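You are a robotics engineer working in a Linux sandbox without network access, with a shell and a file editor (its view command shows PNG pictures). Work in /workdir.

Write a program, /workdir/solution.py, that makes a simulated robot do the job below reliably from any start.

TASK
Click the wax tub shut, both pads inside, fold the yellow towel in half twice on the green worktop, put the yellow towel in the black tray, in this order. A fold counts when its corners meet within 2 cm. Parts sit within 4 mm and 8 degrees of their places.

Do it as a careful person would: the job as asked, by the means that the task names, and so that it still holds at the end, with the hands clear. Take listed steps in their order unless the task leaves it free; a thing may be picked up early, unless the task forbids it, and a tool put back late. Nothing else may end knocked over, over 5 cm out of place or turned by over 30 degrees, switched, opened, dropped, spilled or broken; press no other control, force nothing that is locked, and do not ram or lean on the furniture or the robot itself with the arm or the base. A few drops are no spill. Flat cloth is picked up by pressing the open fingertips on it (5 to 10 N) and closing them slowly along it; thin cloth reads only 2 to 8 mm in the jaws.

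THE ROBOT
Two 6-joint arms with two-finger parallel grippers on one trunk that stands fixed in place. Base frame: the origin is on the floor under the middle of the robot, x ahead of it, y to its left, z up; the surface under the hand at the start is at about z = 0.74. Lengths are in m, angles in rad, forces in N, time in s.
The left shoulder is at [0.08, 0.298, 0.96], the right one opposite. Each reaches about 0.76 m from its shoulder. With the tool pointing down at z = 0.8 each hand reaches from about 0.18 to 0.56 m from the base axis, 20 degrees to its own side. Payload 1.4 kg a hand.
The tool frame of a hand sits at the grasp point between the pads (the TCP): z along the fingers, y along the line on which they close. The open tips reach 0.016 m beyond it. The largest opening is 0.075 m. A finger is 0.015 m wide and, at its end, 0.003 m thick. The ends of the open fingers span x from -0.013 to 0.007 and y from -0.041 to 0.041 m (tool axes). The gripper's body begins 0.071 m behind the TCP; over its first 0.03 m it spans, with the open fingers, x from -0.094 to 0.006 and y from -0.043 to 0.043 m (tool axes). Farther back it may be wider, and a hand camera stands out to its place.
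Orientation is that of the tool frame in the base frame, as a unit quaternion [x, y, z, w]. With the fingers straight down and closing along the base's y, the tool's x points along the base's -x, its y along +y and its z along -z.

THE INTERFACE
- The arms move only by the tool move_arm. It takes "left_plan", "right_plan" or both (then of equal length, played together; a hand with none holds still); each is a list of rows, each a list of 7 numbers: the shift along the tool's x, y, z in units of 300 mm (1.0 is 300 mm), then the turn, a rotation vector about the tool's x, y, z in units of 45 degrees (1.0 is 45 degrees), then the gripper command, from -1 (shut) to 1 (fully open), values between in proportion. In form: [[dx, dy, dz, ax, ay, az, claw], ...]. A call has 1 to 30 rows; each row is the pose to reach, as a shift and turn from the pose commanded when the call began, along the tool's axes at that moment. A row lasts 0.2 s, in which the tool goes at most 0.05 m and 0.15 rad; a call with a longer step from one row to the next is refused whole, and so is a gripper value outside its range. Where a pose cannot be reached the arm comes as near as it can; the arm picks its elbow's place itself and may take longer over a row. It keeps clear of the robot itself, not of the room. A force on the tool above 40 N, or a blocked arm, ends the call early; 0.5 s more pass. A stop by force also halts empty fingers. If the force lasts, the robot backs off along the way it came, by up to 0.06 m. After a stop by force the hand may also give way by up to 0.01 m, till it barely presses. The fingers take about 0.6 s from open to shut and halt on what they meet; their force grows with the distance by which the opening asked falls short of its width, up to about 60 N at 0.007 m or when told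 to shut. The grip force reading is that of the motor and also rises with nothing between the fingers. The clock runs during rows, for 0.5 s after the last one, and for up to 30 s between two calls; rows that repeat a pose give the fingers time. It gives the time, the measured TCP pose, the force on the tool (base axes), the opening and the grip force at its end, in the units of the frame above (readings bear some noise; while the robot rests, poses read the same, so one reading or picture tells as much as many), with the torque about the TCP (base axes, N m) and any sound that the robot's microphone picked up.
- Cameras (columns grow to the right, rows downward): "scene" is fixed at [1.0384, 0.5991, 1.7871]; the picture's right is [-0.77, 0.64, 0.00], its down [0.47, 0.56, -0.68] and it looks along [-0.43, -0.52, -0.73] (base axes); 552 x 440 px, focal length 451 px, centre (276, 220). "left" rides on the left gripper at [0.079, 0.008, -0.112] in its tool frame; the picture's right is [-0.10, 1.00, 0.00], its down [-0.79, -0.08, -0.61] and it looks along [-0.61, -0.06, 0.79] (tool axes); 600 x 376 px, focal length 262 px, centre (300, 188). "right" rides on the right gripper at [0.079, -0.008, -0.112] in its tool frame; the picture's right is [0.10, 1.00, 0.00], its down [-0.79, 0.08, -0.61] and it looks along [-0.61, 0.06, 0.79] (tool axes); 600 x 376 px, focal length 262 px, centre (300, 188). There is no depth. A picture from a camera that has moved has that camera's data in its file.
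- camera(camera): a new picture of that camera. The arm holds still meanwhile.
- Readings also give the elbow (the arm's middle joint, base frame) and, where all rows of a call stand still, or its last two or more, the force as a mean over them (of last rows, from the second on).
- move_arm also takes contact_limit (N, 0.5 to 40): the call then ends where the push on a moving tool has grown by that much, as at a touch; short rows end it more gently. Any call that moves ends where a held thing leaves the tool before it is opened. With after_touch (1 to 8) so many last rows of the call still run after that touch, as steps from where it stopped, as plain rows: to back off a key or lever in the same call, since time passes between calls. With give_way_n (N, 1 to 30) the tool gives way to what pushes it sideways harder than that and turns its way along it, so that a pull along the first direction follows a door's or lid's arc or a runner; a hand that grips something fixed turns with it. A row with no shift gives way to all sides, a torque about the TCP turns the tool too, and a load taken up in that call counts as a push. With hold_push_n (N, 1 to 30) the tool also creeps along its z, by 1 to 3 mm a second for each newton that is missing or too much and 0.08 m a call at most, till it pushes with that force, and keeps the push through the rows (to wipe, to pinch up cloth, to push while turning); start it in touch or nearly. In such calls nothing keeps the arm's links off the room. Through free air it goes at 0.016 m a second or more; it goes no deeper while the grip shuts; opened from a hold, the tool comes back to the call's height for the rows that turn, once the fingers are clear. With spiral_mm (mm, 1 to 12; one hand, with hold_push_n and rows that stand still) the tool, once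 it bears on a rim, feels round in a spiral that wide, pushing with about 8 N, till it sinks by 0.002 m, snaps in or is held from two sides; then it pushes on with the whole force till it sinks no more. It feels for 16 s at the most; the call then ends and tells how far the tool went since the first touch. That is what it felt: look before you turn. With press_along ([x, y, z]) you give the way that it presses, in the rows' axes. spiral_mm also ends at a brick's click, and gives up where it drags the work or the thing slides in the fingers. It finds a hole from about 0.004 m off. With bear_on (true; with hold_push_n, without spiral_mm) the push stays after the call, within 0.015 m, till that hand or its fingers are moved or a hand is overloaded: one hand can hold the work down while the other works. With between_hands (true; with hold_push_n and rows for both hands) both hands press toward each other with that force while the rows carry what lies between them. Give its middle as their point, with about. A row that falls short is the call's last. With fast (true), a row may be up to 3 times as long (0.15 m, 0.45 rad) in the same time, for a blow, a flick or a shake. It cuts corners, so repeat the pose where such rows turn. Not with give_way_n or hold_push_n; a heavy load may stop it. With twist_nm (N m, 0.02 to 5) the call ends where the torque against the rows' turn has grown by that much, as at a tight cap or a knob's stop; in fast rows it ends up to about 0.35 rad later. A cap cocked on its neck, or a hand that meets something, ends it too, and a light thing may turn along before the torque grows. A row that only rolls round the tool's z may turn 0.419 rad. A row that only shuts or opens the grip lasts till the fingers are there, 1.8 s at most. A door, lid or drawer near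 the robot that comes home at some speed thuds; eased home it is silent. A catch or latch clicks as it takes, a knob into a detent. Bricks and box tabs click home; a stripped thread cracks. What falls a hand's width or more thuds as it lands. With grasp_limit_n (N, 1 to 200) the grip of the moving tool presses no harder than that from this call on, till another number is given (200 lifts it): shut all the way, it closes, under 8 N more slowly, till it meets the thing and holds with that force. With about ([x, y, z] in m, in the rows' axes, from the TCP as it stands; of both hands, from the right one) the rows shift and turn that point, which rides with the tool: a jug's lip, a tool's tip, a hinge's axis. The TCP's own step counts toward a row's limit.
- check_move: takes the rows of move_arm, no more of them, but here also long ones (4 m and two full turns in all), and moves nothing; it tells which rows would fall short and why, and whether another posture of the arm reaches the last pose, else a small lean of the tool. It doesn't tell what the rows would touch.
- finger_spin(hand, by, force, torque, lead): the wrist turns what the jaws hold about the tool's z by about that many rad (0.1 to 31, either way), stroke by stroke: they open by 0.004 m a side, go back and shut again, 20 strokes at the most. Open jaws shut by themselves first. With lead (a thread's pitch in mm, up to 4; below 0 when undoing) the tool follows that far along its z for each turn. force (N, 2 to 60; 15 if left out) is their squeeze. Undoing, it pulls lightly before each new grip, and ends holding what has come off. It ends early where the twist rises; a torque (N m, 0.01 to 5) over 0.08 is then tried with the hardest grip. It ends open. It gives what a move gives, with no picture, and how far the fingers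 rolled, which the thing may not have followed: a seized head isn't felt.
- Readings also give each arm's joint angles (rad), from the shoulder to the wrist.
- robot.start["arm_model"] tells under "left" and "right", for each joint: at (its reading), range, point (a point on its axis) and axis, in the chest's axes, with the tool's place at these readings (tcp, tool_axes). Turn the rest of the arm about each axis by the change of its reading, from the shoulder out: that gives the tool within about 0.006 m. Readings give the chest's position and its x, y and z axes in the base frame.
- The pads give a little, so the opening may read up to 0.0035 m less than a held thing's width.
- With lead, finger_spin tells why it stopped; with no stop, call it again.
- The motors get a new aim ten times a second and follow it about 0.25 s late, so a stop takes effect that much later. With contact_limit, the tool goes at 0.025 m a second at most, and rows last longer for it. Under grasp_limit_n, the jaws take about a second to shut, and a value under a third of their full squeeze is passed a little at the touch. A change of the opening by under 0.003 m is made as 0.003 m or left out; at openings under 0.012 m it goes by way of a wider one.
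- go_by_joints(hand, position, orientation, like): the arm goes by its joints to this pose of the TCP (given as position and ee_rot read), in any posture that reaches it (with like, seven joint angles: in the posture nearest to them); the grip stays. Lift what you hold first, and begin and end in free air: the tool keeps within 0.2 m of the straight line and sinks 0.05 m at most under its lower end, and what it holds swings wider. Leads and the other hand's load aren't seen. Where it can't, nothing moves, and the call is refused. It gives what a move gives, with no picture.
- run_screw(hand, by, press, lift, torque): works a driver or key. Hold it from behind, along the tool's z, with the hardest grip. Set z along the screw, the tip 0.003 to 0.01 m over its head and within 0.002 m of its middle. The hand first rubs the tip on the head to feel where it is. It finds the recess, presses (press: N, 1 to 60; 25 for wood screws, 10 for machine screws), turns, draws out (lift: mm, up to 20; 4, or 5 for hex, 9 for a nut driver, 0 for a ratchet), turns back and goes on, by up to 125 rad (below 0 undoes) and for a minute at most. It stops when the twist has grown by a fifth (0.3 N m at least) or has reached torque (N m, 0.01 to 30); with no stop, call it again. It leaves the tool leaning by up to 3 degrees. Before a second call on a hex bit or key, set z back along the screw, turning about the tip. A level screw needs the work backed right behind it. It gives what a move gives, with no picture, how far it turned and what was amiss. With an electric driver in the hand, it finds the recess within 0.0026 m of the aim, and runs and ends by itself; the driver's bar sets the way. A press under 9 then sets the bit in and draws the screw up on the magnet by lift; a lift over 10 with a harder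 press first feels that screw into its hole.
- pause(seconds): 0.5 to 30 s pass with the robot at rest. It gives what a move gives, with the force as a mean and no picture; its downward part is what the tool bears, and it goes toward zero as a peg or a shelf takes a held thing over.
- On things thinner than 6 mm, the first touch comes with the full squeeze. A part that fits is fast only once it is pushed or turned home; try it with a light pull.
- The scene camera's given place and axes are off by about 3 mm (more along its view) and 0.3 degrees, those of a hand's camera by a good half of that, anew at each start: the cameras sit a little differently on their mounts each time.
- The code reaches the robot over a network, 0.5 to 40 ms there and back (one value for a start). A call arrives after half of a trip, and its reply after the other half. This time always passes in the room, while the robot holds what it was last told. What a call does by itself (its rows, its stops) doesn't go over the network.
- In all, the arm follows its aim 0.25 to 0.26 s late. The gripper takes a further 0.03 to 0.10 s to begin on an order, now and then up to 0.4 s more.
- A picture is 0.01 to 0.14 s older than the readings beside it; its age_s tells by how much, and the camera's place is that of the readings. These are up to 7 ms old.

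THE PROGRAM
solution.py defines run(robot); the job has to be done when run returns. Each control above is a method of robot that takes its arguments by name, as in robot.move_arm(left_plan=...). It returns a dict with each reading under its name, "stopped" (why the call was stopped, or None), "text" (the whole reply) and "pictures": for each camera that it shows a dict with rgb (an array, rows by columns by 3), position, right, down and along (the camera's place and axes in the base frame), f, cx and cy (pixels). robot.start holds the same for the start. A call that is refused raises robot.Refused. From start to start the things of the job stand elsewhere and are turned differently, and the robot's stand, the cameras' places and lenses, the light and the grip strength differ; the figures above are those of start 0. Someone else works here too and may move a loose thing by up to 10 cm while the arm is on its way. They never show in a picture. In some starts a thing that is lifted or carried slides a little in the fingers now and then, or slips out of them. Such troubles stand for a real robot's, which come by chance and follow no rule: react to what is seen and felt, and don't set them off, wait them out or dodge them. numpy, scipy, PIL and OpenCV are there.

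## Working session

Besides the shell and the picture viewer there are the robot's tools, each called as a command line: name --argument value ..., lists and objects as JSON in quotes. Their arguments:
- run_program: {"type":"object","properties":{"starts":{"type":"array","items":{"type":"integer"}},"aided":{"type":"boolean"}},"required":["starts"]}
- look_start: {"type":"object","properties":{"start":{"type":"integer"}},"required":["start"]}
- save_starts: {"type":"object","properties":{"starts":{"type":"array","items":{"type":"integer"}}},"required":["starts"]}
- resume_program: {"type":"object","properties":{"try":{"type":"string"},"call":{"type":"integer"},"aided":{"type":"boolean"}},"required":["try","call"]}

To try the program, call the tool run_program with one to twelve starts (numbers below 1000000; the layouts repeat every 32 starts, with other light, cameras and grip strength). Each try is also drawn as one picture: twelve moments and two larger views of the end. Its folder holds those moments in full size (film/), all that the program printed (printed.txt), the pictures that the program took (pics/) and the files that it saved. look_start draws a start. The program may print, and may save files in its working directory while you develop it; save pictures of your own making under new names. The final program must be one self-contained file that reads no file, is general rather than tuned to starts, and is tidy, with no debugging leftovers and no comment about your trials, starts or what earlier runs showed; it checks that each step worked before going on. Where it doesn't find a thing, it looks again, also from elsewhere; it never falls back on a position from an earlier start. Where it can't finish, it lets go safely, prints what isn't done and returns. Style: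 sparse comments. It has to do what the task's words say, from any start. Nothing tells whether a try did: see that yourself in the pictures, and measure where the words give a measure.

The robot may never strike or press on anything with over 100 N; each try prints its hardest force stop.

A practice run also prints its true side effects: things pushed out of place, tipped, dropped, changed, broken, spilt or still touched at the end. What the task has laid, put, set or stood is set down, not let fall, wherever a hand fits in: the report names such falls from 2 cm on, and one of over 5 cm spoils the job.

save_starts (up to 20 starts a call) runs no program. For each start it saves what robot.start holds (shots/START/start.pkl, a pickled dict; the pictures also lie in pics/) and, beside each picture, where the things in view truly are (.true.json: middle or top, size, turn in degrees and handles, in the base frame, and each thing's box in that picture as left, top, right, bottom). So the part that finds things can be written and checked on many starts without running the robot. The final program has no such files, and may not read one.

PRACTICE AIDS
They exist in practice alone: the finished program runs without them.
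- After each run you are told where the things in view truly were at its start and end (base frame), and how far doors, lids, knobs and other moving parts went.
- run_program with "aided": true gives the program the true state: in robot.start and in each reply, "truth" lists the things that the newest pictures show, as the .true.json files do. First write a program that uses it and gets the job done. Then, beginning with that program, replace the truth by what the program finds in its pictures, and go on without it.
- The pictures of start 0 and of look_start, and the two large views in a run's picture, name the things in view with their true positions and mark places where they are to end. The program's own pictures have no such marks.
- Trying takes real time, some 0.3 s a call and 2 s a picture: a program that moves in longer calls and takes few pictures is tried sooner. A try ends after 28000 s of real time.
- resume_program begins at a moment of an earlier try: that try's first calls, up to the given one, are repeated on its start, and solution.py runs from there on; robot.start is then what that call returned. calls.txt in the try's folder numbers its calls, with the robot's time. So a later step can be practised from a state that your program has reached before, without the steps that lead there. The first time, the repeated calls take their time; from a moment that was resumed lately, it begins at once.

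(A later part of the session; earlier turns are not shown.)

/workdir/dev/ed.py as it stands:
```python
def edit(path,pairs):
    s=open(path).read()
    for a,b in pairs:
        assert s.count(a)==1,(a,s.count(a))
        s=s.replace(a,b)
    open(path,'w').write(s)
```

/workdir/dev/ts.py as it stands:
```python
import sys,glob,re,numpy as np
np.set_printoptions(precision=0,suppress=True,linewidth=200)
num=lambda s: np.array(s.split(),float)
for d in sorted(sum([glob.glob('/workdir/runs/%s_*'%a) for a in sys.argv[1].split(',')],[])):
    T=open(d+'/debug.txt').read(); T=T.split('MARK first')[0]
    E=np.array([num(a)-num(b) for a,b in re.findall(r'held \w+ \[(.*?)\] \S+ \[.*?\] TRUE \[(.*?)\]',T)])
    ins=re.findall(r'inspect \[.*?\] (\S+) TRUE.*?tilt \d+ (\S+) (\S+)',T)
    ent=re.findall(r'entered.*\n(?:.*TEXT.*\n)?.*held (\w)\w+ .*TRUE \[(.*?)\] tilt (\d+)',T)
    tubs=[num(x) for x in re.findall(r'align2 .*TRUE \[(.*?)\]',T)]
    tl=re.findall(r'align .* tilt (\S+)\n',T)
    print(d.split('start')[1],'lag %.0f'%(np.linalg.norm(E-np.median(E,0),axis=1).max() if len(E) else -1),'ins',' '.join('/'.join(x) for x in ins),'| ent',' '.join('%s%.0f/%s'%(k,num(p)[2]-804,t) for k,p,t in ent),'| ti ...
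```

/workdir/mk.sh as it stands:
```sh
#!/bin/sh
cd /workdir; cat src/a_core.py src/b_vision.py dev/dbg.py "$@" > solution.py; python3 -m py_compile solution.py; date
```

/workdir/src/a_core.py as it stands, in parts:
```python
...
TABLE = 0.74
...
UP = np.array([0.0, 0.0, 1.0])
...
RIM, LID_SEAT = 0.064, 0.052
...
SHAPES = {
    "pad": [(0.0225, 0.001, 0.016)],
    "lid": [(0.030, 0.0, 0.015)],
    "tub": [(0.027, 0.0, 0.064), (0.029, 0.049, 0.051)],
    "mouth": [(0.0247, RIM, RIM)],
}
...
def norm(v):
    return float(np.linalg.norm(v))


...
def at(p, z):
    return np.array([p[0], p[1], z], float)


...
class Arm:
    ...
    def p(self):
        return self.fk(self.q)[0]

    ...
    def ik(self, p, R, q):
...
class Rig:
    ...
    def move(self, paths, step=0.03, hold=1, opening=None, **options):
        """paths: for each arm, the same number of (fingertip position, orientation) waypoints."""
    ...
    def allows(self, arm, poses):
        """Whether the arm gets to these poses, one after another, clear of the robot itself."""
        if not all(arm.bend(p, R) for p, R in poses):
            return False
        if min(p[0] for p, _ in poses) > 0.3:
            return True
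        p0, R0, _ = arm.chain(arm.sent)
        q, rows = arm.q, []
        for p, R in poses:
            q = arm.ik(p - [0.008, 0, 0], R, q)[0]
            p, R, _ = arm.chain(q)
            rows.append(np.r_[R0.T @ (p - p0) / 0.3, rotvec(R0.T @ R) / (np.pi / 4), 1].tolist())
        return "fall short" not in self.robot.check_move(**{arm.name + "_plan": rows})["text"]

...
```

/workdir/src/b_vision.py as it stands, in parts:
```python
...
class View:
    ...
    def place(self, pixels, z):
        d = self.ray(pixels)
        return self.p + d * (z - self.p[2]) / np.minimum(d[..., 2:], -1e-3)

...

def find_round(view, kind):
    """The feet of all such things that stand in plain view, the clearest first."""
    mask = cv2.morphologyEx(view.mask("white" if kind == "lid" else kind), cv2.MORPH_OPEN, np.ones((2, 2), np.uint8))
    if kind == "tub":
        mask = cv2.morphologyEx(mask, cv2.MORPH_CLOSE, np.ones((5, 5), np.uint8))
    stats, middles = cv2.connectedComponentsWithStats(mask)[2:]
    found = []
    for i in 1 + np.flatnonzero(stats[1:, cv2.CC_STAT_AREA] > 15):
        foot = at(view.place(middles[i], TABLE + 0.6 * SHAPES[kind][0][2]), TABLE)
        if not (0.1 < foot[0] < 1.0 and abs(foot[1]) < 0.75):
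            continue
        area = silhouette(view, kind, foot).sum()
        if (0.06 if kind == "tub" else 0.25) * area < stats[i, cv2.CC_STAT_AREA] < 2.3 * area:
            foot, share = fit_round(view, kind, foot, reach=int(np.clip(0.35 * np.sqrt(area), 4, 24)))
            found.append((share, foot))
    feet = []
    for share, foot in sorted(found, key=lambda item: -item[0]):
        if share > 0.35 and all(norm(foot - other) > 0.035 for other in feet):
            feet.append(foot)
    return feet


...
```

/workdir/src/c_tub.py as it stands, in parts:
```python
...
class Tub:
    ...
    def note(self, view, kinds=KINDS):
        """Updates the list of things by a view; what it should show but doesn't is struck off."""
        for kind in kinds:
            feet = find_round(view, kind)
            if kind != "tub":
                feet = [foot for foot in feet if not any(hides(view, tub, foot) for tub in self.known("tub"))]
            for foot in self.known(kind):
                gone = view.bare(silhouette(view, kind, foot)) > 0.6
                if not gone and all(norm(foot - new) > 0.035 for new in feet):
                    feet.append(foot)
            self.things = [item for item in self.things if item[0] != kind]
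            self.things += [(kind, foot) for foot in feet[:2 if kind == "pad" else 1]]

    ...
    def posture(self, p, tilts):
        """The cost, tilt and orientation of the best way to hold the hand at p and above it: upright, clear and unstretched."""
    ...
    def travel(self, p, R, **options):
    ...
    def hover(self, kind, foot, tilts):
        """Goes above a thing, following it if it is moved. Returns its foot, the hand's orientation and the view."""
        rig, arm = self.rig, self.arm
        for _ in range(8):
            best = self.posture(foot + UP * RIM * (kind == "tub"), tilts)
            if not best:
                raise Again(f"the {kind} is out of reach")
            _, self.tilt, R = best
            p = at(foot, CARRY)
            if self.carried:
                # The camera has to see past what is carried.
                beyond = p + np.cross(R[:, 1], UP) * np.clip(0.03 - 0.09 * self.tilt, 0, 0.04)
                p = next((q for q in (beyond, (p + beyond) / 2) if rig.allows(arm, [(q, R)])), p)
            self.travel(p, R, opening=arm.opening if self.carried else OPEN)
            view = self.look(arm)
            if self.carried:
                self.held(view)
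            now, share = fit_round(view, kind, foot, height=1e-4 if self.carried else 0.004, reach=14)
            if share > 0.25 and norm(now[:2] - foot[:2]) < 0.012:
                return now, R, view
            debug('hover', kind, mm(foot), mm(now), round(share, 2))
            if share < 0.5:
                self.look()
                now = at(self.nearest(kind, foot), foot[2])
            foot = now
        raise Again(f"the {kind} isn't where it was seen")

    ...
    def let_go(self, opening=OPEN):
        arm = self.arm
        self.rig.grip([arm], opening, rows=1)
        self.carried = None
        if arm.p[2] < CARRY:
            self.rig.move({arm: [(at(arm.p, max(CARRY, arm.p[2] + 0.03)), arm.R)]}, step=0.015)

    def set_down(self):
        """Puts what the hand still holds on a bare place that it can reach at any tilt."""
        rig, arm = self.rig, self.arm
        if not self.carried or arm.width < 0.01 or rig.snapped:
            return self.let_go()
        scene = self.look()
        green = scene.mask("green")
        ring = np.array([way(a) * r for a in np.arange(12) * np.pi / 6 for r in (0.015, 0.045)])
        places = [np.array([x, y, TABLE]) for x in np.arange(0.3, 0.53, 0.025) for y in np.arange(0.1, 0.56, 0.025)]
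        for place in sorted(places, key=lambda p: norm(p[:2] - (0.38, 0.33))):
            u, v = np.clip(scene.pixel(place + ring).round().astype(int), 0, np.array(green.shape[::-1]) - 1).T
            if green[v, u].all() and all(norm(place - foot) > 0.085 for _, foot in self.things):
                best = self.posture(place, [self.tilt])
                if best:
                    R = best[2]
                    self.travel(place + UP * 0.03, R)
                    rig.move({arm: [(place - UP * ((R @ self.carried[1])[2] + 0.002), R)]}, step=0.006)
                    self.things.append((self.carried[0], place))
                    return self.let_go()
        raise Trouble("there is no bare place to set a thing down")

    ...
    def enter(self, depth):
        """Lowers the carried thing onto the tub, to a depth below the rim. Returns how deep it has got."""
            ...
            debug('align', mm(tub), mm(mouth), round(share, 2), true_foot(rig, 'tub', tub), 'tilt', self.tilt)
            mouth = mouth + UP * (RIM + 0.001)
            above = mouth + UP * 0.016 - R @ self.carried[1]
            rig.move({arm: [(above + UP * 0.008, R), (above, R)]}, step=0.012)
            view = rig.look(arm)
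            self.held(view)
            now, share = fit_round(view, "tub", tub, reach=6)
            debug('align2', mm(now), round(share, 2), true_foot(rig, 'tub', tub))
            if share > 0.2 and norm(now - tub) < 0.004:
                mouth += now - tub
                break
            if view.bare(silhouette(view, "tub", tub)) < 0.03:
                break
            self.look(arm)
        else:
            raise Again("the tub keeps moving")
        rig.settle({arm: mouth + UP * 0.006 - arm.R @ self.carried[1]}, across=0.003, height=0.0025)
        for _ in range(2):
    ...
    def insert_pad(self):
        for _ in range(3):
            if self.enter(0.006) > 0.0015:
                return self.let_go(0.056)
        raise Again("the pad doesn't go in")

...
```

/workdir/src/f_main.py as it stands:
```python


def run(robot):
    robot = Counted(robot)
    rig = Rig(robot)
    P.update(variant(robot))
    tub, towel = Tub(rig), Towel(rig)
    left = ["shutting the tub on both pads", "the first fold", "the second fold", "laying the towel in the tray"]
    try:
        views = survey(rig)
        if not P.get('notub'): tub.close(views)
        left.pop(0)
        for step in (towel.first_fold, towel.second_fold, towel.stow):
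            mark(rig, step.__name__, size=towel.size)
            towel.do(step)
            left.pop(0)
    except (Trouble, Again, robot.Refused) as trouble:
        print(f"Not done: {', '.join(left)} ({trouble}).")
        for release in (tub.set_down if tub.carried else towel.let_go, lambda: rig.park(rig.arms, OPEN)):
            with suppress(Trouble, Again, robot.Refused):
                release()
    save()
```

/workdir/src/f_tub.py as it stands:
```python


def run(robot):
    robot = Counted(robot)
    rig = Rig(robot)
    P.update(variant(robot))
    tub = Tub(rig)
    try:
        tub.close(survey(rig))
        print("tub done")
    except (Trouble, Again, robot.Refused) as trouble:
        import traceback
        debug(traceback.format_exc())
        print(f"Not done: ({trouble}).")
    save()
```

```bash
cd /workdir && grep -n "find_round" src/*.py | cut -c1-170 && cat > /tmp/e.py <<'EOF'
exec(open('dev/ed.py').read())
edit('src/a_core.py', [
("""        if min(p[0] for p, _ in poses) > 0.3:
""", """        if min((p - 0.13 * R[:, 2])[0] for p, R in poses) > 0.33:
"""),
("arm.ik(p - [0.008, 0, 0], R, q)[0]", "arm.ik(p - [0.01, 0, 0.012], R, q)[0]"),
])
edit('src/b_vision.py', [
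("def find_round(view, kind):", "def find_round(view, kind, level=TABLE):"),
("foot = at(view.place(middles[i], TABLE + 0.6 * SHAPES[kind][0][2]), TABLE)", "foot = at(view.place(middles[i], level + 0.6 * SHAPES[kind][0][2]), level)"),
])
edit('src/c_tub.py', [
("feet = find_round(view, kind)", "feet = find_round(view, kind, self.level if view.arm else TABLE)"),
("""            best = self.posture(foot + UP * RIM * (kind == "tub"), tilts)
            if not best:
""", """            top = foot + UP * RIM * (kind == "tub")
            best = self.posture(top, tilts) or (not self.carried and self.posture(top, self.TILTS))
            if not best:
"""),
("""            if share > 0.2 and norm(now - tub) < 0.004:
""", """            if share > 0.2 and norm(now - tub) < (0.009 if share > 0.28 else 0.004):
"""),
("""        for _ in range(3):
            if self.enter(0.01) > 0.005:
""", """        for least in (0.0075, 0.0075, 0.005):
            if self.enter(0.01) > least:
"""),
("""                if best:
                    R = best[2]
                    self.travel(place + UP * 0.03, R)
                    rig.move({arm: [(place - UP * ((R @ self.carried[1])[2] + 0.002), R)]}, step=0.006)
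                    self.things.append((self.carried[0], place))
                    return self.let_go()
""", """                if best and not self.travel(place + UP * 0.03, best[2]):
                    low = place - UP * (best[2] @ self.carried[1])[2]
                    rig.move({arm: [(low - UP * 0.002, best[2])]}, step=0.006)
                    if arm.p[2] < low[2] + 0.013:
                        self.things.append((self.carried[0], place))
                        return self.let_go()
"""),
("np.array([x, y, TABLE]) for x in np.arange(0.3, 0.53, 0.025)", "np.array([x, y, self.level]) for x in np.arange(0.3, 0.53, 0.025)"),
])
EOF
python3 /tmp/e.py && ./mk.sh src/c_tub.py src/d_towel.py src/e_survey.py src/f_tub.py
```

```text
src/b_vision.py:274:def find_round(view, kind):
src/b_vision.py:312:    marks += [(kind, foot) for kind in KINDS for foot in find_round(views[0], kind)]
src/b_vision.py:341:                for foot in find_round(view, kind):
src/c_tub.py:52:            feet = find_round(view, kind)
src/d_towel.py:195:        shifts += [(foot - middle) @ left - half - 0.05 for foot in find_round(scene, "tub")]
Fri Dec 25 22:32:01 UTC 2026
```

```bash
cd /workdir && ./mk.sh src/c_tub.py src/d_towel.py src/e_survey.py src/f_main.py; cat dev/variants.txt; cat dev/d2.py | head -50; cat dev/sg.py
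```

```text
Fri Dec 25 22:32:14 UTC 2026
{'all': dict()}
import sys,glob,re
import numpy as np
np.set_printoptions(precision=1,suppress=True,linewidth=200)
num=lambda s: np.array(s.split(),float)
out=[]
names='a ya b yb m1 tip exB exC eyB eyC m2 | sxB sxC syB syC mS pitch'.split()
for d in sorted(sum([glob.glob('/workdir/runs/%s_*'%a) for a in sys.argv[1].split(',')],[])):
    T=open(d+'/debug.txt').read()
    if 'TOWEL STOWED' not in T: print(d,'incomplete'); continue
    t1=T[T.find('MARK first'):T.find('MARK second')]; t2=T[T.find('MARK second'):T.find('MARK stow')]
    g=lambda tag,t: np.array(eval(re.findall(r'TOWEL %s (\[\[.*\]\])'%tag,t)[-1]),float)[:,:2]
    F1=g('FOLD1',t1); l=F1[3]-F1[2]; l/=np.linalg.norm(l); ax=np.array([[l[1],-l[0]],l])
    def c(kind,arm,t,true,ax):
        m=re.findall(r'corner %s %s \[(.*?)\]'%(kind,arm),t)
        return (num(m[-1])[:2]-true)@ax.T if m else [np.nan]*2
    o=[*(F1[0]-F1[3])@ax.T,*(F1[1]-F1[2])@ax.T,max(np.linalg.norm(F1[0]-F1[3]),np.linalg.norm(F1[1]-F1[2]))]
    F=g('FOLD2',t2); co=np.array(eval(re.findall(r'find (\[\[.*\]\])',T)[-1])); l=co[0]+co[3]-co[1]-co[2]; l/=np.linalg.norm(l); ax=np.array([[l[1],-l[0]],l])
    tip=num(re.findall(r'laid . r tip \[(.*?)\]',t2)[-1])[:2]
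    mx=lambda X: max(np.linalg.norm(p-q) for p in X for q in X)
    e=(F-F[3])@ax.T; S=g('STOWED',T); s=S-S[3]
    o+=[((tip-F[3])@ax.T)[0],e[1,0],e[2,0],e[1,1],e[2,1],mx(F),s[1,0],s[2,0],s[1,1],s[2,1],mx(S),float(re.findall(r'pitch (\S+)',t2)[-1])]
    out.append(o); print(d.split('/')[-1][9:].rjust(4),' '.join('%3.0f'%x for x in o),' '.join(re.findall(r'overhang right \[(\S+),',t2)),'AGAIN'*('AGAIN' in T[T.find('MARK first'):]))
out=np.array(out); print('    ',' '.join('%3s'%n for n in names if n!='|')); print('    ',' '.join('%3.0f'%x for x in np.nanmean(out,0))); print('    ',' '.join('%3.1f'%x for x in np.nanstd(out,0)))
import sys,glob,re,numpy as np
rows=[]
for d in sorted(sum([glob.glob('/workdir/runs/%s_*'%a) for a in sys.argv[1].split(',')],[])):
    T=open(d+'/debug.txt').read()
    if 'TOWEL STOWED' not in T or 'MARK stow' not in T: continue
    t=T[T.find('MARK stow'):]
    co=np.array(eval(re.findall(r'find (\[\[.*\]\])',t)[0])); l=co[0]+co[3]-co[1]-co[2]; l/=np.linalg.norm(l); ax=np.array([[l[1],-l[0]],l])
    F=np.array(eval(re.findall(r'TOWEL  (\[\[.*\]\])',t)[0]),float)[:,:2]; f=(F-F[3])@ax.T
    top=float(re.findall(r'TOWEL  \[\[.*\]\] (\S+)',t)[0])
    S=np.array(eval(re.findall(r'TOWEL STOWED (\[\[.*\]\])',t)[0]),float)[:,:2]; s=S-S[3]-f
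    op=re.findall(r'pressed .* w (\S+)',t)[0]; ws=re.findall(r'lift \|.* w (\S+) g (\S+)',t)
    length=(co[0]+co[3]-co[1]-co[2])@l/2
    print(d.split('/')[-1].replace('start',''),'op',op,'top',top,'len %.0f'%length,'A%4.0f B%4.0f C%4.0f Cx%3.0f'%(s[0,1],s[1,1],s[2,1],s[2,0]),' '.join('%s/%s'%w for w in ws))
```

run_program --starts '[376,371,378,380,382,386,355,356,357,358,359,360]' --aided true

```text
start 376: the program ran to its end; ended at 505 s after 472 calls; force stops 0; side effects: none; picture: runs/115_start376/film.png
truly, at the start (base frame, m): wax tub middle [0.499, 0.211, 0.772], turned -107.0 degrees; wax pad middle [0.4, 0.306, 0.748], turned -57.0 degrees; wax pad middle [0.279, 0.285, 0.748], turned 52.0 degrees; tub lid middle [0.35, 0.464, 0.747], turned 10.0 degrees; yellow towel middle [0.448, -0.032, 0.744], its own corners [[0.251, 0.113, 0.744], [0.293, -0.227, 0.743], [0.647, -0.186, 0.745], [0.601, 0.167, 0.744]], 98% lying open; green worktop top [0.552, -0.05, 0.74], turned -90.0 degrees; black tray top [0.41, -0.4, 0.744], turned -90.0 degrees
truly, at the end (base frame, m): wax tub middle [0.492, 0.211, 0.772], turned -110.0 degrees; tub lid middle [0.492, 0.211, 0.799], turned -34.0 degrees; yellow towel middle [0.412, -0.402, 0.756], its own corners [[0.485, -0.316, 0.753], [0.496, -0.313, 0.754], [0.505, -0.324, 0.762], [0.503, -0.315, 0.748]], 27% lying open; green worktop top [0.552, -0.05, 0.74], turned -90.0 degrees; black tray top [0.41, -0.4, 0.744], turned -90.0 degrees; black tray middle [0.41, -0.4, 0.76], turned -90.0 degrees

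start 371: the program ran to its end; ended at 311 s after 271 calls; force stops 0; side effects: none; picture: runs/115_start371/film.png
truly, at the start (base frame, m): wax tub middle [0.488, 0.405, 0.772], turned 141.0 degrees; wax pad middle [0.659, 0.24, 0.748], turned 0.0 degrees; wax pad middle [0.575, 0.167, 0.748], turned 83.0 degrees; tub lid middle [0.394, 0.114, 0.747], turned 21.0 degrees; yellow towel middle [0.594, -0.083, 0.744], its own corners [[0.394, 0.059, 0.744], [0.442, -0.28, 0.743], [0.796, -0.234, 0.745], [0.744, 0.118, 0.744]], 98% lying open; green worktop top [0.652, -0.1, 0.74], turned -90.0 degrees; black tray top [0.51, -0.45, 0.744], turned -90.0 degrees
truly, at the end (base frame, m): wax tub middle [0.487, 0.406, 0.772], turned 142.0 degrees; tub lid middle [0.487, 0.406, 0.799], turned 65.0 degrees; yellow towel middle [0.515, -0.444, 0.756], its own corners [[0.595, -0.353, 0.752], [0.595, -0.351, 0.757], [0.599, -0.359, 0.764], [0.602, -0.357, 0.748]], 26% lying open; green worktop top [0.652, -0.1, 0.74], turned -90.0 degrees; black tray top [0.51, -0.45, 0.744], turned -90.0 degrees; black tray middle [0.51, -0.45, 0.76], turned -90.0 degrees

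start 378: the program ran to its end; ended at 293 s after 255 calls; force stops 0; side effects: none; picture: runs/115_start378/film.png
truly, at the start (base frame, m): wax tub middle [0.566, 0.531, 0.772], turned 18.0 degrees; wax pad middle [0.427, 0.481, 0.748], turned -167.0 degrees; wax pad middle [0.462, 0.326, 0.748], turned 41.0 degrees; tub lid middle [0.329, 0.576, 0.747], turned -132.0 degrees; yellow towel middle [0.452, 0.058, 0.744], its own corners [[0.253, 0.202, 0.744], [0.298, -0.138, 0.743], [0.653, -0.095, 0.745], [0.604, 0.258, 0.744]], 98% lying open; green worktop top [0.552, 0.05, 0.74], turned -90.0 degrees; black tray top [0.41, -0.3, 0.744], turned -90.0 degrees; black tray middle [0.41, -0.3, 0.76], turned -90.0 degrees
truly, at the end (base frame, m): wax tub middle [0.566, 0.528, 0.772], turned 19.0 degrees; tub lid middle [0.566, 0.528, 0.799], turned -154.0 degrees; yellow towel middle [0.409, -0.304, 0.756], its own corners [[0.471, -0.199, 0.753], [0.469, -0.196, 0.759], [0.474, -0.211, 0.765], [0.474, -0.2, 0.748]], 25% lying open; green worktop top [0.552, 0.05, 0.74], turned -90.0 degrees; black tray top [0.41, -0.3, 0.744], turned -90.0 degrees; black tray middle [0.41, -0.3, 0.76], turned -90.0 degrees

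start 380: the program ran to its end; ended at 286 s after 264 calls; force stops 0; side effects: none; picture: runs/115_start380/film.png
truly, at the start (base frame, m): wax tub middle [0.417, 0.42, 0.772], turned 35.0 degrees; wax pad middle [0.484, 0.191, 0.748], turned 110.0 degrees; wax pad middle [0.418, 0.279, 0.748], turned -163.0 degrees; tub lid middle [0.345, 0.186, 0.747], turned -46.0 degrees; yellow towel middle [0.435, -0.071, 0.744], its own corners [[0.223, 0.053, 0.744], [0.301, -0.281, 0.743], [0.649, -0.204, 0.745], [0.566, 0.142, 0.744]], 98% lying open; green worktop top [0.552, -0.1, 0.74], turned -90.0 degrees; black tray top [0.41, -0.45, 0.744], turned -90.0 degrees
truly, at the end (base frame, m): wax tub middle [0.415, 0.421, 0.772], turned 36.0 degrees; tub lid middle [0.415, 0.421, 0.799], turned -4.0 degrees; yellow towel middle [0.415, -0.45, 0.756], its own corners [[0.491, -0.364, 0.753], [0.488, -0.349, 0.753], [0.494, -0.363, 0.764], [0.496, -0.356, 0.748]], 26% lying open; green worktop top [0.552, -0.1, 0.74], turned -90.0 degrees; black tray top [0.41, -0.45, 0.744], turned -90.0 degrees; black tray middle [0.41, -0.45, 0.76], turned -90.0 degrees

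start 382: the program ran to its end; ended at 258 s after 242 calls; force stops 0; side effects: none; picture: runs/115_start382/film.png
truly, at the start (base frame, m): wax tub middle [0.39, 0.443, 0.772], turned 144.0 degrees; wax pad middle [0.443, 0.243, 0.748], turned -154.0 degrees; wax pad middle [0.509, 0.465, 0.748], turned -168.0 degrees; tub lid middle [0.354, 0.268, 0.747], turned 89.0 degrees; yellow towel middle [0.463, 0.004, 0.744], its own corners [[0.264, 0.147, 0.744], [0.31, -0.193, 0.743], [0.664, -0.148, 0.745], [0.614, 0.204, 0.744]], 98% lying open; green worktop top [0.552, 0.0, 0.74], turned -90.0 degrees; black tray top [0.41, -0.35, 0.744], turned -90.0 degrees; black tray middle [0.41, -0.35, 0.76], turned -90.0 degrees
truly, at the end (base frame, m): wax tub middle [0.388, 0.443, 0.772], turned 145.0 degrees; tub lid middle [0.388, 0.443, 0.799], turned 119.0 degrees; yellow towel middle [0.414, -0.36, 0.756], its own corners [[0.484, -0.262, 0.752], [0.482, -0.262, 0.758], [0.487, -0.268, 0.765], [0.492, -0.266, 0.748]], 26% lying open; green worktop top [0.552, 0.0, 0.74], turned -90.0 degrees; black tray top [0.41, -0.35, 0.744], turned -90.0 degrees; black tray middle [0.41, -0.35, 0.76], turned -90.0 degrees

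start 386: the program ran to its end; ended at 320 s after 288 calls; force stops 0; side effects: none; picture: runs/115_start386/film.png
truly, at the start (base frame, m): wax tub middle [0.426, 0.425, 0.772], turned 135.0 degrees; wax pad middle [0.539, 0.415, 0.748], turned 43.0 degrees; wax pad middle [0.638, 0.208, 0.748], turned -52.0 degrees; tub lid middle [0.418, 0.275, 0.747], turned 55.0 degrees; yellow towel middle [0.516, -0.048, 0.744], its own corners [[0.322, 0.102, 0.744], [0.357, -0.24, 0.743], [0.712, -0.206, 0.745], [0.673, 0.147, 0.744]], 98% lying open; green worktop top [0.602, -0.05, 0.74], turned -90.0 degrees; black tray top [0.46, -0.4, 0.744], turned -90.0 degrees
truly, at the end (base frame, m): wax tub middle [0.425, 0.426, 0.772], turned 135.0 degrees; tub lid middle [0.425, 0.426, 0.799], turned 79.0 degrees; yellow towel middle [0.46, -0.407, 0.756], its own corners [[0.524, -0.3, 0.752], [0.529, -0.307, 0.757], [0.529, -0.321, 0.765], [0.529, -0.302, 0.748]], 26% lying open; green worktop top [0.602, -0.05, 0.74], turned -90.0 degrees; black tray top [0.46, -0.4, 0.744], turned -90.0 degrees; black tray middle [0.46, -0.4, 0.76], turned -90.0 degrees

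start 355: the program ran to its end; ended at 303 s after 277 calls; force stops 0; side effects: none; picture: runs/115_start355/film.png
truly, at the start (base frame, m): wax tub middle [0.405, 0.176, 0.772], turned 116.0 degrees; wax pad middle [0.29, 0.117, 0.748], turned -167.0 degrees; wax pad middle [0.628, 0.195, 0.748], turned -116.0 degrees; tub lid middle [0.517, 0.326, 0.747], turned -112.0 degrees; yellow towel middle [0.489, -0.134, 0.744], its own corners [[0.281, -0.003, 0.744], [0.348, -0.34, 0.743], [0.699, -0.273, 0.745], [0.627, 0.075, 0.744]], 98% lying open; green worktop top [0.602, -0.15, 0.74], turned -90.0 degrees; black tray top [0.46, -0.5, 0.744], turned -90.0 degrees; red tray middle [0.36, 0.76, 0.753], turned -90.0 degrees
truly, at the end (base frame, m): wax tub middle [0.404, 0.177, 0.772], turned 116.0 degrees; tub lid middle [0.404, 0.177, 0.799], turned -95.0 degrees; yellow towel middle [0.466, -0.492, 0.756], its own corners [[0.549, -0.402, 0.752], [0.54, -0.394, 0.756], [0.545, -0.406, 0.764], [0.551, -0.405, 0.747]], 26% lying open; green worktop top [0.602, -0.15, 0.74], turned -90.0 degrees; black tray top [0.46, -0.5, 0.744], turned -90.0 degrees; black tray middle [0.46, -0.5, 0.76], turned -90.0 degrees

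start 356: the program ran to its end; ended at 342 s after 302 calls; force stops 0; side effects: none; picture: runs/115_start356/film.png
truly, at the start (base frame, m): wax tub middle [0.419, 0.174, 0.772], turned 169.0 degrees; wax pad middle [0.602, 0.212, 0.748], turned 180.0 degrees; wax pad middle [0.515, 0.113, 0.748], turned 36.0 degrees; tub lid middle [0.298, 0.3, 0.747], turned 16.0 degrees; yellow towel middle [0.476, -0.146, 0.744], its own corners [[0.281, 0.003, 0.744], [0.318, -0.339, 0.743], [0.673, -0.303, 0.745], [0.632, 0.05, 0.744]], 98% lying open; green worktop top [0.602, -0.15, 0.74], turned -90.0 degrees; black tray top [0.46, -0.5, 0.744], turned -90.0 degrees; red tray middle [0.36, 0.76, 0.753], turned -90.0 degrees
truly, at the end (base frame, m): wax tub middle [0.418, 0.175, 0.772], turned 169.0 degrees; tub lid middle [0.418, 0.175, 0.799], turned -2.0 degrees; yellow towel middle [0.463, -0.493, 0.756], its own corners [[0.541, -0.4, 0.752], [0.536, -0.394, 0.755], [0.54, -0.407, 0.765], [0.542, -0.402, 0.747]], 26% lying open; green worktop top [0.602, -0.15, 0.74], turned -90.0 degrees; black tray top [0.46, -0.5, 0.744], turned -90.0 degrees; black tray middle [0.46, -0.5, 0.76], turned -90.0 degrees; red tray middle [0.36, 0.76, 0.753], turned -90.0 degrees

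start 357: the program ran to its end; ended at 292 s after 274 calls; force stops 0; side effects: none; picture: runs/115_start357/film.png
truly, at the start (base frame, m): wax tub middle [0.343, 0.304, 0.772], turned -173.0 degrees; wax pad middle [0.528, 0.32, 0.748], turned 60.0 degrees; wax pad middle [0.434, 0.446, 0.748], turned -103.0 degrees; tub lid middle [0.209, 0.316, 0.747], turned -86.0 degrees; yellow towel middle [0.45, 0.013, 0.744], its own corners [[0.25, 0.155, 0.744], [0.299, -0.185, 0.743], [0.652, -0.137, 0.745], [0.599, 0.214, 0.744]], 98% lying open; green worktop top [0.502, 0.0, 0.74], turned -90.0 degrees; black tray top [0.36, -0.35, 0.744], turned -90.0 degrees; black tray middle [0.36, -0.35, 0.76], turned -90.0 degrees
truly, at the end (base frame, m): wax tub middle [0.346, 0.308, 0.772], turned -175.0 degrees; tub lid middle [0.346, 0.308, 0.799], turned -74.0 degrees; yellow towel middle [0.362, -0.345, 0.756], its own corners [[0.44, -0.25, 0.752], [0.437, -0.248, 0.759], [0.443, -0.259, 0.767], [0.442, -0.253, 0.747]], 25% lying open; green worktop top [0.502, 0.0, 0.74], turned -90.0 degrees; black tray top [0.36, -0.35, 0.744], turned -90.0 degrees; black tray middle [0.36, -0.35, 0.76], turned -90.0 degrees

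start 358: the program ran to its end; ended at 363 s after 302 calls; force stops 1, the hardest at 40 N; side effects: none; picture: runs/115_start358/film.png
truly, at the start (base frame, m): wax tub middle [0.393, 0.368, 0.772], turned -162.0 degrees; wax pad middle [0.691, 0.274, 0.748], turned 167.0 degrees; wax pad middle [0.41, 0.271, 0.748], turned 81.0 degrees; tub lid middle [0.443, 0.183, 0.747], turned 58.0 degrees; yellow towel middle [0.58, -0.044, 0.744], its own corners [[0.381, 0.1, 0.744], [0.426, -0.241, 0.743], [0.781, -0.197, 0.745], [0.731, 0.156, 0.744]], 98% lying open; green worktop top [0.652, -0.05, 0.74], turned -90.0 degrees; black tray top [0.51, -0.4, 0.744], turned -90.0 degrees
truly, at the end (base frame, m): wax tub middle [0.39, 0.367, 0.772], turned -163.0 degrees; tub lid middle [0.39, 0.367, 0.799], turned 87.0 degrees; yellow towel middle [0.512, -0.412, 0.756], its own corners [[0.579, -0.304, 0.753], [0.574, -0.31, 0.759], [0.582, -0.325, 0.764], [0.583, -0.305, 0.747]], 26% lying open; green worktop top [0.652, -0.05, 0.74], turned -90.0 degrees; black tray top [0.51, -0.4, 0.744], turned -90.0 degrees; black tray middle [0.51, -0.4, 0.76], turned -90.0 degrees

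start 359: the program ran to its end; ended at 312 s after 291 calls; force stops 0; side effects: none; picture: runs/115_start359/film.png
truly, at the start (base frame, m): wax tub middle [0.348, 0.074, 0.772], turned -9.0 degrees; wax pad middle [0.602, 0.16, 0.748], turned -11.0 degrees; wax pad middle [0.492, 0.323, 0.748], turned -154.0 degrees; tub lid middle [0.326, 0.177, 0.747], turned -41.0 degrees; yellow towel middle [0.472, -0.128, 0.744], its own corners [[0.272, 0.014, 0.744], [0.32, -0.326, 0.743], [0.674, -0.278, 0.745], [0.621, 0.073, 0.744]], 98% lying open; green worktop top [0.602, -0.15, 0.74], turned -90.0 degrees; black tray top [0.46, -0.5, 0.744], turned -90.0 degrees
truly, at the end (base frame, m): wax tub middle [0.348, 0.074, 0.772], turned -9.0 degrees; tub lid middle [0.348, 0.074, 0.799], turned -93.0 degrees; yellow towel middle [0.464, -0.488, 0.756], its own corners [[0.541, -0.393, 0.751], [0.538, -0.389, 0.757], [0.541, -0.4, 0.764], [0.544, -0.397, 0.747]], 26% lying open; green worktop top [0.602, -0.15, 0.74], turned -90.0 degrees; black tray top [0.46, -0.5, 0.744], turned -90.0 degrees; black tray middle [0.46, -0.5, 0.76], turned -90.0 degrees

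start 360: the program ran to its end; ended at 200 s after 173 calls; force stops 0; side effects: none; picture: runs/115_start360/film.png
truly, at the start (base frame, m): wax tub middle [0.557, 0.339, 0.772], turned 72.0 degrees; wax pad middle [0.404, 0.113, 0.748], turned 67.0 degrees; wax pad middle [0.491, 0.164, 0.748], turned -9.0 degrees; tub lid middle [0.35, 0.249, 0.747], turned 66.0 degrees; yellow towel middle [0.513, -0.146, 0.744], its own corners [[0.32, 0.005, 0.744], [0.352, -0.336, 0.743], [0.708, -0.306, 0.745], [0.672, 0.048, 0.744]], 97% lying open; green worktop top [0.602, -0.15, 0.74], turned -90.0 degrees; black tray top [0.46, -0.5, 0.744], turned -90.0 degrees; red tray middle [0.36, 0.76, 0.753], turned -90.0 degrees
truly, at the end (base frame, m): wax tub middle [0.56, 0.338, 0.772], turned 75.0 degrees; tub lid middle [0.56, 0.338, 0.799], turned -19.0 degrees; yellow towel middle [0.513, -0.146, 0.744], its own corners [[0.32, 0.005, 0.744], [0.352, -0.336, 0.743], [0.708, -0.306, 0.745], [0.672, 0.048, 0.744]], 97% lying open; green worktop top [0.602, -0.15, 0.74], turned -90.0 degrees; black tray top [0.46, -0.5, 0.744], turned -90.0 degrees; black tray middle [0.46, -0.5, 0.76], turned -90.0 degrees
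Not done: shutting the tub on both pads, the first fold, the second fold, laying the towel in the tray (something is stuck in the tub's mouth).
```

```bash
cd /workdir && python3 dev/ts.py 115; python3 dev/d2.py 115; grep -v TEXT runs/115_start360/debug.txt | cut -c1-200 | tail -40; grep -n "AGAIN\|STOP\|anchored\|reach" runs/115_*/debug.txt | cut -c1-200
```

```text
355 lag 15 ins 0.99/0.0/1.0 0.99/45.0/0.95 0.99/45.0/0.95 0.98/63.0/0.96 | ent p-3/1 p-3/1 l-8/3 | tilt 0 0 0 | press 14 shut [('52.6', '0.96')] ['the pad needs another grip']
356 lag 5 ins 0.99/0.0/1.0 1.0/45.0/0.95 0.96/45.0/0.95 0.93/63.0/0.97 0.81/63.0/0.97 0.84/63.0/0.97 0.88/63.0/0.97 | ent p-4/1 p-2/1 l0/1 l-9/1 | tilt 0 0 0 0 | press 14 shut [('50.6', '0.97')] ['the pad needs another grip', 'the lid is out of reach', 'the lid is out of reach', 'the lid is out of reach']
357 lag 4 ins 1.0/0.0/1.0 0.99/47.0/0.95 0.86/63.0/0.96 0.78/63.0/0.97 | ent p-3/2 p-6/2 l-9/1 | tilt 0 0 0 | press 14 shut [('52.1', '0.99')] ['the lid needs another grip']
358 lag 4 ins 0.97/0.0/1.0 0.96/47.0/0.93 0.89/47.0/0.94 0.97/63.0/0.97 | ent p-4/1 p-8/2 l-11/2 | tilt 0 0 0 | press 14 shut [('52.6', '0.98')] ['stopped in row 4 (left hand): th', 'the pad needs another grip']
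359 lag 5 ins 0.94/0.0/1.0 0.93/0.0/1.0 0.91/0.0/1.0 0.93/45.0/0.96 0.92/63.0/0.97 | ent p-3/1 p-4/1 l-11/1 | tilt 0 0 0 | press 14 shut [('52.4', '0.99')] ['the pad needs another grip', 'the pad has moved']
360 lag 3 ins 0.9/0.0/1.0 0.99/45.0/0.96 0.56/65.0/0.94 0.6/67.0/0.91 | ent p-6/1 p-4/2 l-11/1 | tilt 0 0 0 | press 14 shut [('61.8', '1.0')] 
371 lag 6 ins 0.99/0.0/1.0 0.97/0.0/1.0 0.99/0.0/1.0 1.0/47.0/0.93 0.99/65.0/0.97 | ent p-5/1 p-4/1 l-11/1 | tilt 0 15 0 | press 8 shut [('54.2', '0.94')] ['the pad needs another grip', 'the pad has moved']
376 lag 49 ins 0.99/0.0/1.0 0.99/47.0/0.95 0.99/43.0/0.94 0.97/63.0/0.97 0.85/63.0/0.97 | ent p-1/3 p-4/2 l-1/1 l-1/2 l0/1 l0/0 l0/1 | tilt 0 0 0 0 0 0 0 | press 8 shut [('52.6', '0.98')] ['the pad has moved', 'the lid has slipped', 'stopped in row 14 (left hand): t']
378 lag 3 ins 0.8/0.0/1.0 0.69/47.0/0.96 0.88/61.0/0.96 | ent p-3/2 p-3/2 l-8/2 | tilt 25 25 25 | press 8 shut [('52.6', '0.99')] 
380 lag 6 ins 0.99/0.0/1.0 0.99/47.0/0.94 0.97/67.0/0.97 | ent p-8/3 p-5/3 p-9/3 l-10/1 | tilt 0 0 0 0 | press 14 shut [('52.6', '0.99')] 
382 lag 3 ins 0.95/0.0/1.0 0.99/47.0/0.95 0.99/63.0/0.97 | ent p-5/1 p-5/5 l-10/1 | tilt 0 0 0 | press 14 shut [('51.9', '0.95')] 
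386 lag 6 ins 0.98/0.0/1.0 0.99/47.0/0.95 0.99/47.0/0.95 0.99/65.0/0.97 | ent p-5/1 p-5/1 l-9/2 | tilt 0 0 0 | press 14 shut [('54.', '0.97')] ['the pad needs another grip']
 355  -3   3  -3  16  16 -92 -12 -10  10   4  16 -11  -6  11  -1  16   0 17 
 356  -3   2   1   8   8 -91  -8  -9   6  -4  10  -6  -2   8  -5  14   0 8 
 357  -6   3   2  14  14 -96  -8  -9   2  -3  10  -5   1   5  -6  13   8 13 
 358  -2  -1   1   7   7 -88  -6  -9  -1 -13  16  -9  -1  -5 -20  21   4 6 AGAIN
 359  -3   1  -0  12  12 -85  -6  -7   5  -2   8  -6  -3   8  -3  11   0 16 
/workdir/runs/115_start360 incomplete
 371  -9   2  -1  11  11 -95  -7 -10   4   0  10  -7  -3   6  -2   9   4 6 
 376 -20   4  -3  13  20 -92 -10  -6   6  -0  21  -7   2   2  -9  22   4 9 AGAIN
 378 -10   4   4  11  11 -91  -8 -11   4  -7  13  -5   0   4 -11  16  16 20 AGAIN
 380  -7  -0  -0   8   8 -99 -11  -9  12  -1  16  -8  -2   7  -7  15   4 24 
 382 -13   6  -0  16  16 -94 -12 -11   5   1  13 -10  -5   4  -2  11   8 16 
 386  -5   1   8  15  17 -89   2  -8  -5  -6  10   0   0  -5 -19  22   0 8 AGAIN
       a  ya   b  yb  m1 tip exB exC eyB eyC  m2 sxB sxC syB syC  mS pitch
      -7   2   1  12  13 -92  -8  -9   4  -3  13  -7  -2   4  -8  15   4
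     5.1 1.9 2.9 3.1 4.0 3.8 3.6 1.4 4.5 4.3 3.7 2.8 2.3 4.9 6.3 4.2 4.7
  47.0 held pad [540.5 373.5 831.5] 0.85 [-3.6  0.6  9.2] TRUE [540. 372. 834.] tilt 1
  47.0 align [557.  339.3 739.2] [557.4 339.5 739.1] 0.99 TRUE [557. 339. 740.] tilt 0 tilt 0.0
  50.2 held pad [555.  339.6 815.7] 0.88 [-3.4  1.   8.9] TRUE [555. 337. 817.] tilt 1
  50.2 align2 [556.3 340.4 739.2] 0.52 TRUE [557. 339. 740.] tilt 0
  58.7 entered | l tip [557.1 337.  806.5] F [-4.3 -0.1 -0.3] w 44.8 g 22
  59.9 held pad [555.3 339.8 797.6] 0.87 [-3.   0.9  8.9] TRUE [555. 338. 798.] tilt 1
  64.6 shut [-0.4 -6.3 50.4] 0.19 TRUE [350. 249. 740.] tilt 0
  64.6 inspect [560.6 339.9 739.1] 0.99 TRUE [560. 338. 740.] tilt 0 45.0 0.96 [[0.74, 0.756, 0], [0.769, 0.785, 0]]
  73.9 pick pad [401.4 115.4 740.5] [401.7 114.5 741.1] 0.98 TRUE [404. 113. 740.] tilt 0 tilt 0.0
  76.3 pick pad [401.7 114.5 741.1] [401.7 115.  741. ] 0.95 TRUE [404. 113. 740.] tilt 0 tilt 0.0
  78.0 floor 3.2 | l tip [399.2 116.8 744.2] F [ 1.6 -0.3  7.7] w 74.7 g 0
  81.2 settled [ 1.  -0.2  0.6] | l tip [402.7 114.8 751.8] F [ 2.7 -2.  -0.3] w 74.8 g 0
  86.2 held pad [398.3 115.7 763.3] 0.86 [ 1.2 -1.3 12.4] TRUE [401. 114. 763.] tilt 1
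  90.8 held pad [553.  317.9 833.4] 0.88 [ 0.4 -1.3 12. ] TRUE [553. 316. 834.] tilt 2
  90.8 align [560.1 340.2 739.4] [560.1 340.6 739.4] 0.76 TRUE [560. 338. 740.] tilt 0 tilt 0.0
  93.7 held pad [559.2 341.6 816.9] 0.87 [-0.  -1.4 12.2] TRUE [559. 339. 818.] tilt 2
  93.7 align2 [559.5 340.8 739.4] 0.56 TRUE [560. 338. 740.] tilt 0
 101.0 entered | l tip [560.2 341.2 811.7] F [-1.1  0.5  0.8] w 44.9 g 22
 102.2 held pad [558.7 341.5 799.5] 0.88 [ 0.1 -1.3 12. ] TRUE [559. 338. 800.] tilt 2
 109.8 shut [10.1 -2.  51. ] 0.15 TRUE [350. 249. 740.] tilt 0
 109.8 inspect [563.9 342.6 731.6] 0.56 TRUE [560. 338. 740.] tilt 0 65.0 0.94 [[0.785, 0.801, 0], [0.769, 0.785, 0]]
 118.0 shut [11.3 -1.7 49.4] 0.18 TRUE [350. 249. 740.] tilt 0
 118.0 inspect [566.2 340.9 728.3] 0.6 TRUE [560. 338. 740.] tilt 0 67.0 0.91 [[0.785, 0.801, 0], [0.769, 0.785, 0]]
 124.8 pick lid [347.  251.4 739.5] [347.5 250.9 740.3] 0.99 TRUE [350. 249. 740.] tilt 0 tilt 0.0
 127.5 pick lid [347.5 250.9 740.3] [347.4 251.  740.3] 0.98 TRUE [350. 249. 740.] tilt 0 tilt 0.0
 129.2 floor 3.9 | l tip [341.4 251.8 744.2] F [-2.1  1.8  8.8] w 74.7 g 0
 130.3 settled [-1.9  0.   1.1] | l tip [345.5 251.1 749.8] F [-0.1 -0.3 -2.4] w 74.8 g 0
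 134.4 held lid [343.8 251.  764.1] 0.87 [-2.  -0.4  9.6] TRUE [347. 249. 764.] tilt 0
 139.5 held lid [550.1 305.7 832.4] 0.96 [-3.6 -1.6  9.6] TRUE [550. 304. 833.] tilt 1
 139.5 align [560.  340.8 737.7] [559.8 340.9 737.7] 0.79 TRUE [560. 338. 740.] tilt 0 tilt 0.0
 142.6 held lid [554.1 340.4 812.3] 0.96 [-3.2 -1.5  9.9] TRUE [555. 338. 813.] tilt 1
 142.6 align2 [559.7 341.  737.7] 0.49 TRUE [560. 338. 740.] tilt 0
 151.4 entered | l tip [560.8 343.9 803. ] F [-1.8  0.5  0.6] w 57.8 g 42
 152.7 held lid [558.4 340.7 792.2] 0.97 [-3.4 -1.8  9.9] TRUE [560. 338. 793.] tilt 1
 153.7 press 8 | l tip [559.6 343.1 798.7] F [ 1.3  1.2 10. ] w 57.8 g 43
 154.6 press 14 | l tip [559.6 342.7 796.7] F [ 1.   0.3 18.6] w 57.8 g 42
 163.6 shut [ 5.   0.1 61.4] 1.0 TRUE [559. 338. 792.] tilt 0
 172.5 shut [ 4.8  0.1 61.5] 0.99 TRUE [560. 338. 792.] tilt 0
 181.2 shut [ 4.6  0.1 61.6] 1.01 TRUE [560. 338. 792.] tilt 0
 190.6 shut [ 4.8  0.1 61.8] 1.0 TRUE [560. 338. 792.] tilt 0
runs/115_start355/debug.txt:23:  80.5 AGAIN the pad needs another grip
runs/115_start356/debug.txt:23:  87.6 AGAIN the pad needs another grip
runs/115_start356/debug.txt:39: 135.6 AGAIN the lid is out of reach
runs/115_start356/debug.txt:42: 144.0 AGAIN the lid is out of reach
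runs/115_start356/debug.txt:45: 150.8 AGAIN the lid is out of reach
runs/115_start357/debug.txt:36: 114.2 AGAIN the lid needs another grip
runs/115_start358/debug.txt:20:  72.5 STOP stopped in row 4 (left hand): the force on the tool passed its limit at 40 N (the readings are from after the stop); the commanded pose is now the measured o
runs/115_start358/debug.txt:24:  80.3 AGAIN the pad needs another grip
runs/115_start358/debug.txt:107: 312.9 AGAIN the jaws hold too few layers
runs/115_start359/debug.txt:10:  39.2 AGAIN the pad needs another grip
runs/115_start359/debug.txt:14:  59.2 AGAIN the pad has moved
runs/115_start371/debug.txt:10:  43.3 AGAIN the pad needs another grip
runs/115_start371/debug.txt:14:  61.5 AGAIN the pad has moved
runs/115_start371/debug.txt:65: 205.3 STOP stopped in row 7 (left hand): the held thing left the tool; the commanded pose is now the measured one
runs/115_start371/debug.txt:87: 246.0 STOP stopped in row 4 (right hand): the held thing left the tool; the commanded pose is now the measured one
runs/115_start376/debug.txt:19:  66.2 AGAIN the pad has moved
runs/115_start376/debug.txt:61: 181.3 AGAIN the lid has slipped
runs/115_start376/debug.txt:62: 185.4 STOP stopped in row 14 (left hand): the arm was blocked; the commanded pose is now the measured one
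runs/115_start376/debug.txt:103: 360.0 AGAIN the jaws hold too few layers
runs/115_start376/debug.txt:110: 389.8 TEXT ["left hand out of reach, approached as far as the arm can: row 1 (row 1: the arm would meet the robot's body; short by 0.003 m and 0.0 rad)"]
runs/115_start376/debug.txt:116: 404.9 anchored [-0.5  0.2 -9.4]
runs/115_start376/debug.txt:117: 405.7 anchored [-2.4 -0.1 -8.8]
runs/115_start378/debug.txt:97: 243.9 AGAIN the jaws hold too few layers
runs/115_start380/debug.txt:60: 187.2 STOP stopped in row 5 (left hand): the held thing left the tool; the commanded pose is now the measured one
runs/115_start380/debug.txt:82: 223.4 STOP stopped in row 3 (right hand): the held thing left the tool; the commanded pose is now the measured one
runs/115_start386/debug.txt:23:  81.2 AGAIN the pad needs another grip
runs/115_start386/debug.txt:106: 268.6 AGAIN the jaws hold too few layers
runs/115_start386/debug.txt:113: 291.4 STOP stopped in row 10 (right hand): the held thing left the tool; the commanded pose is now the measured one
```

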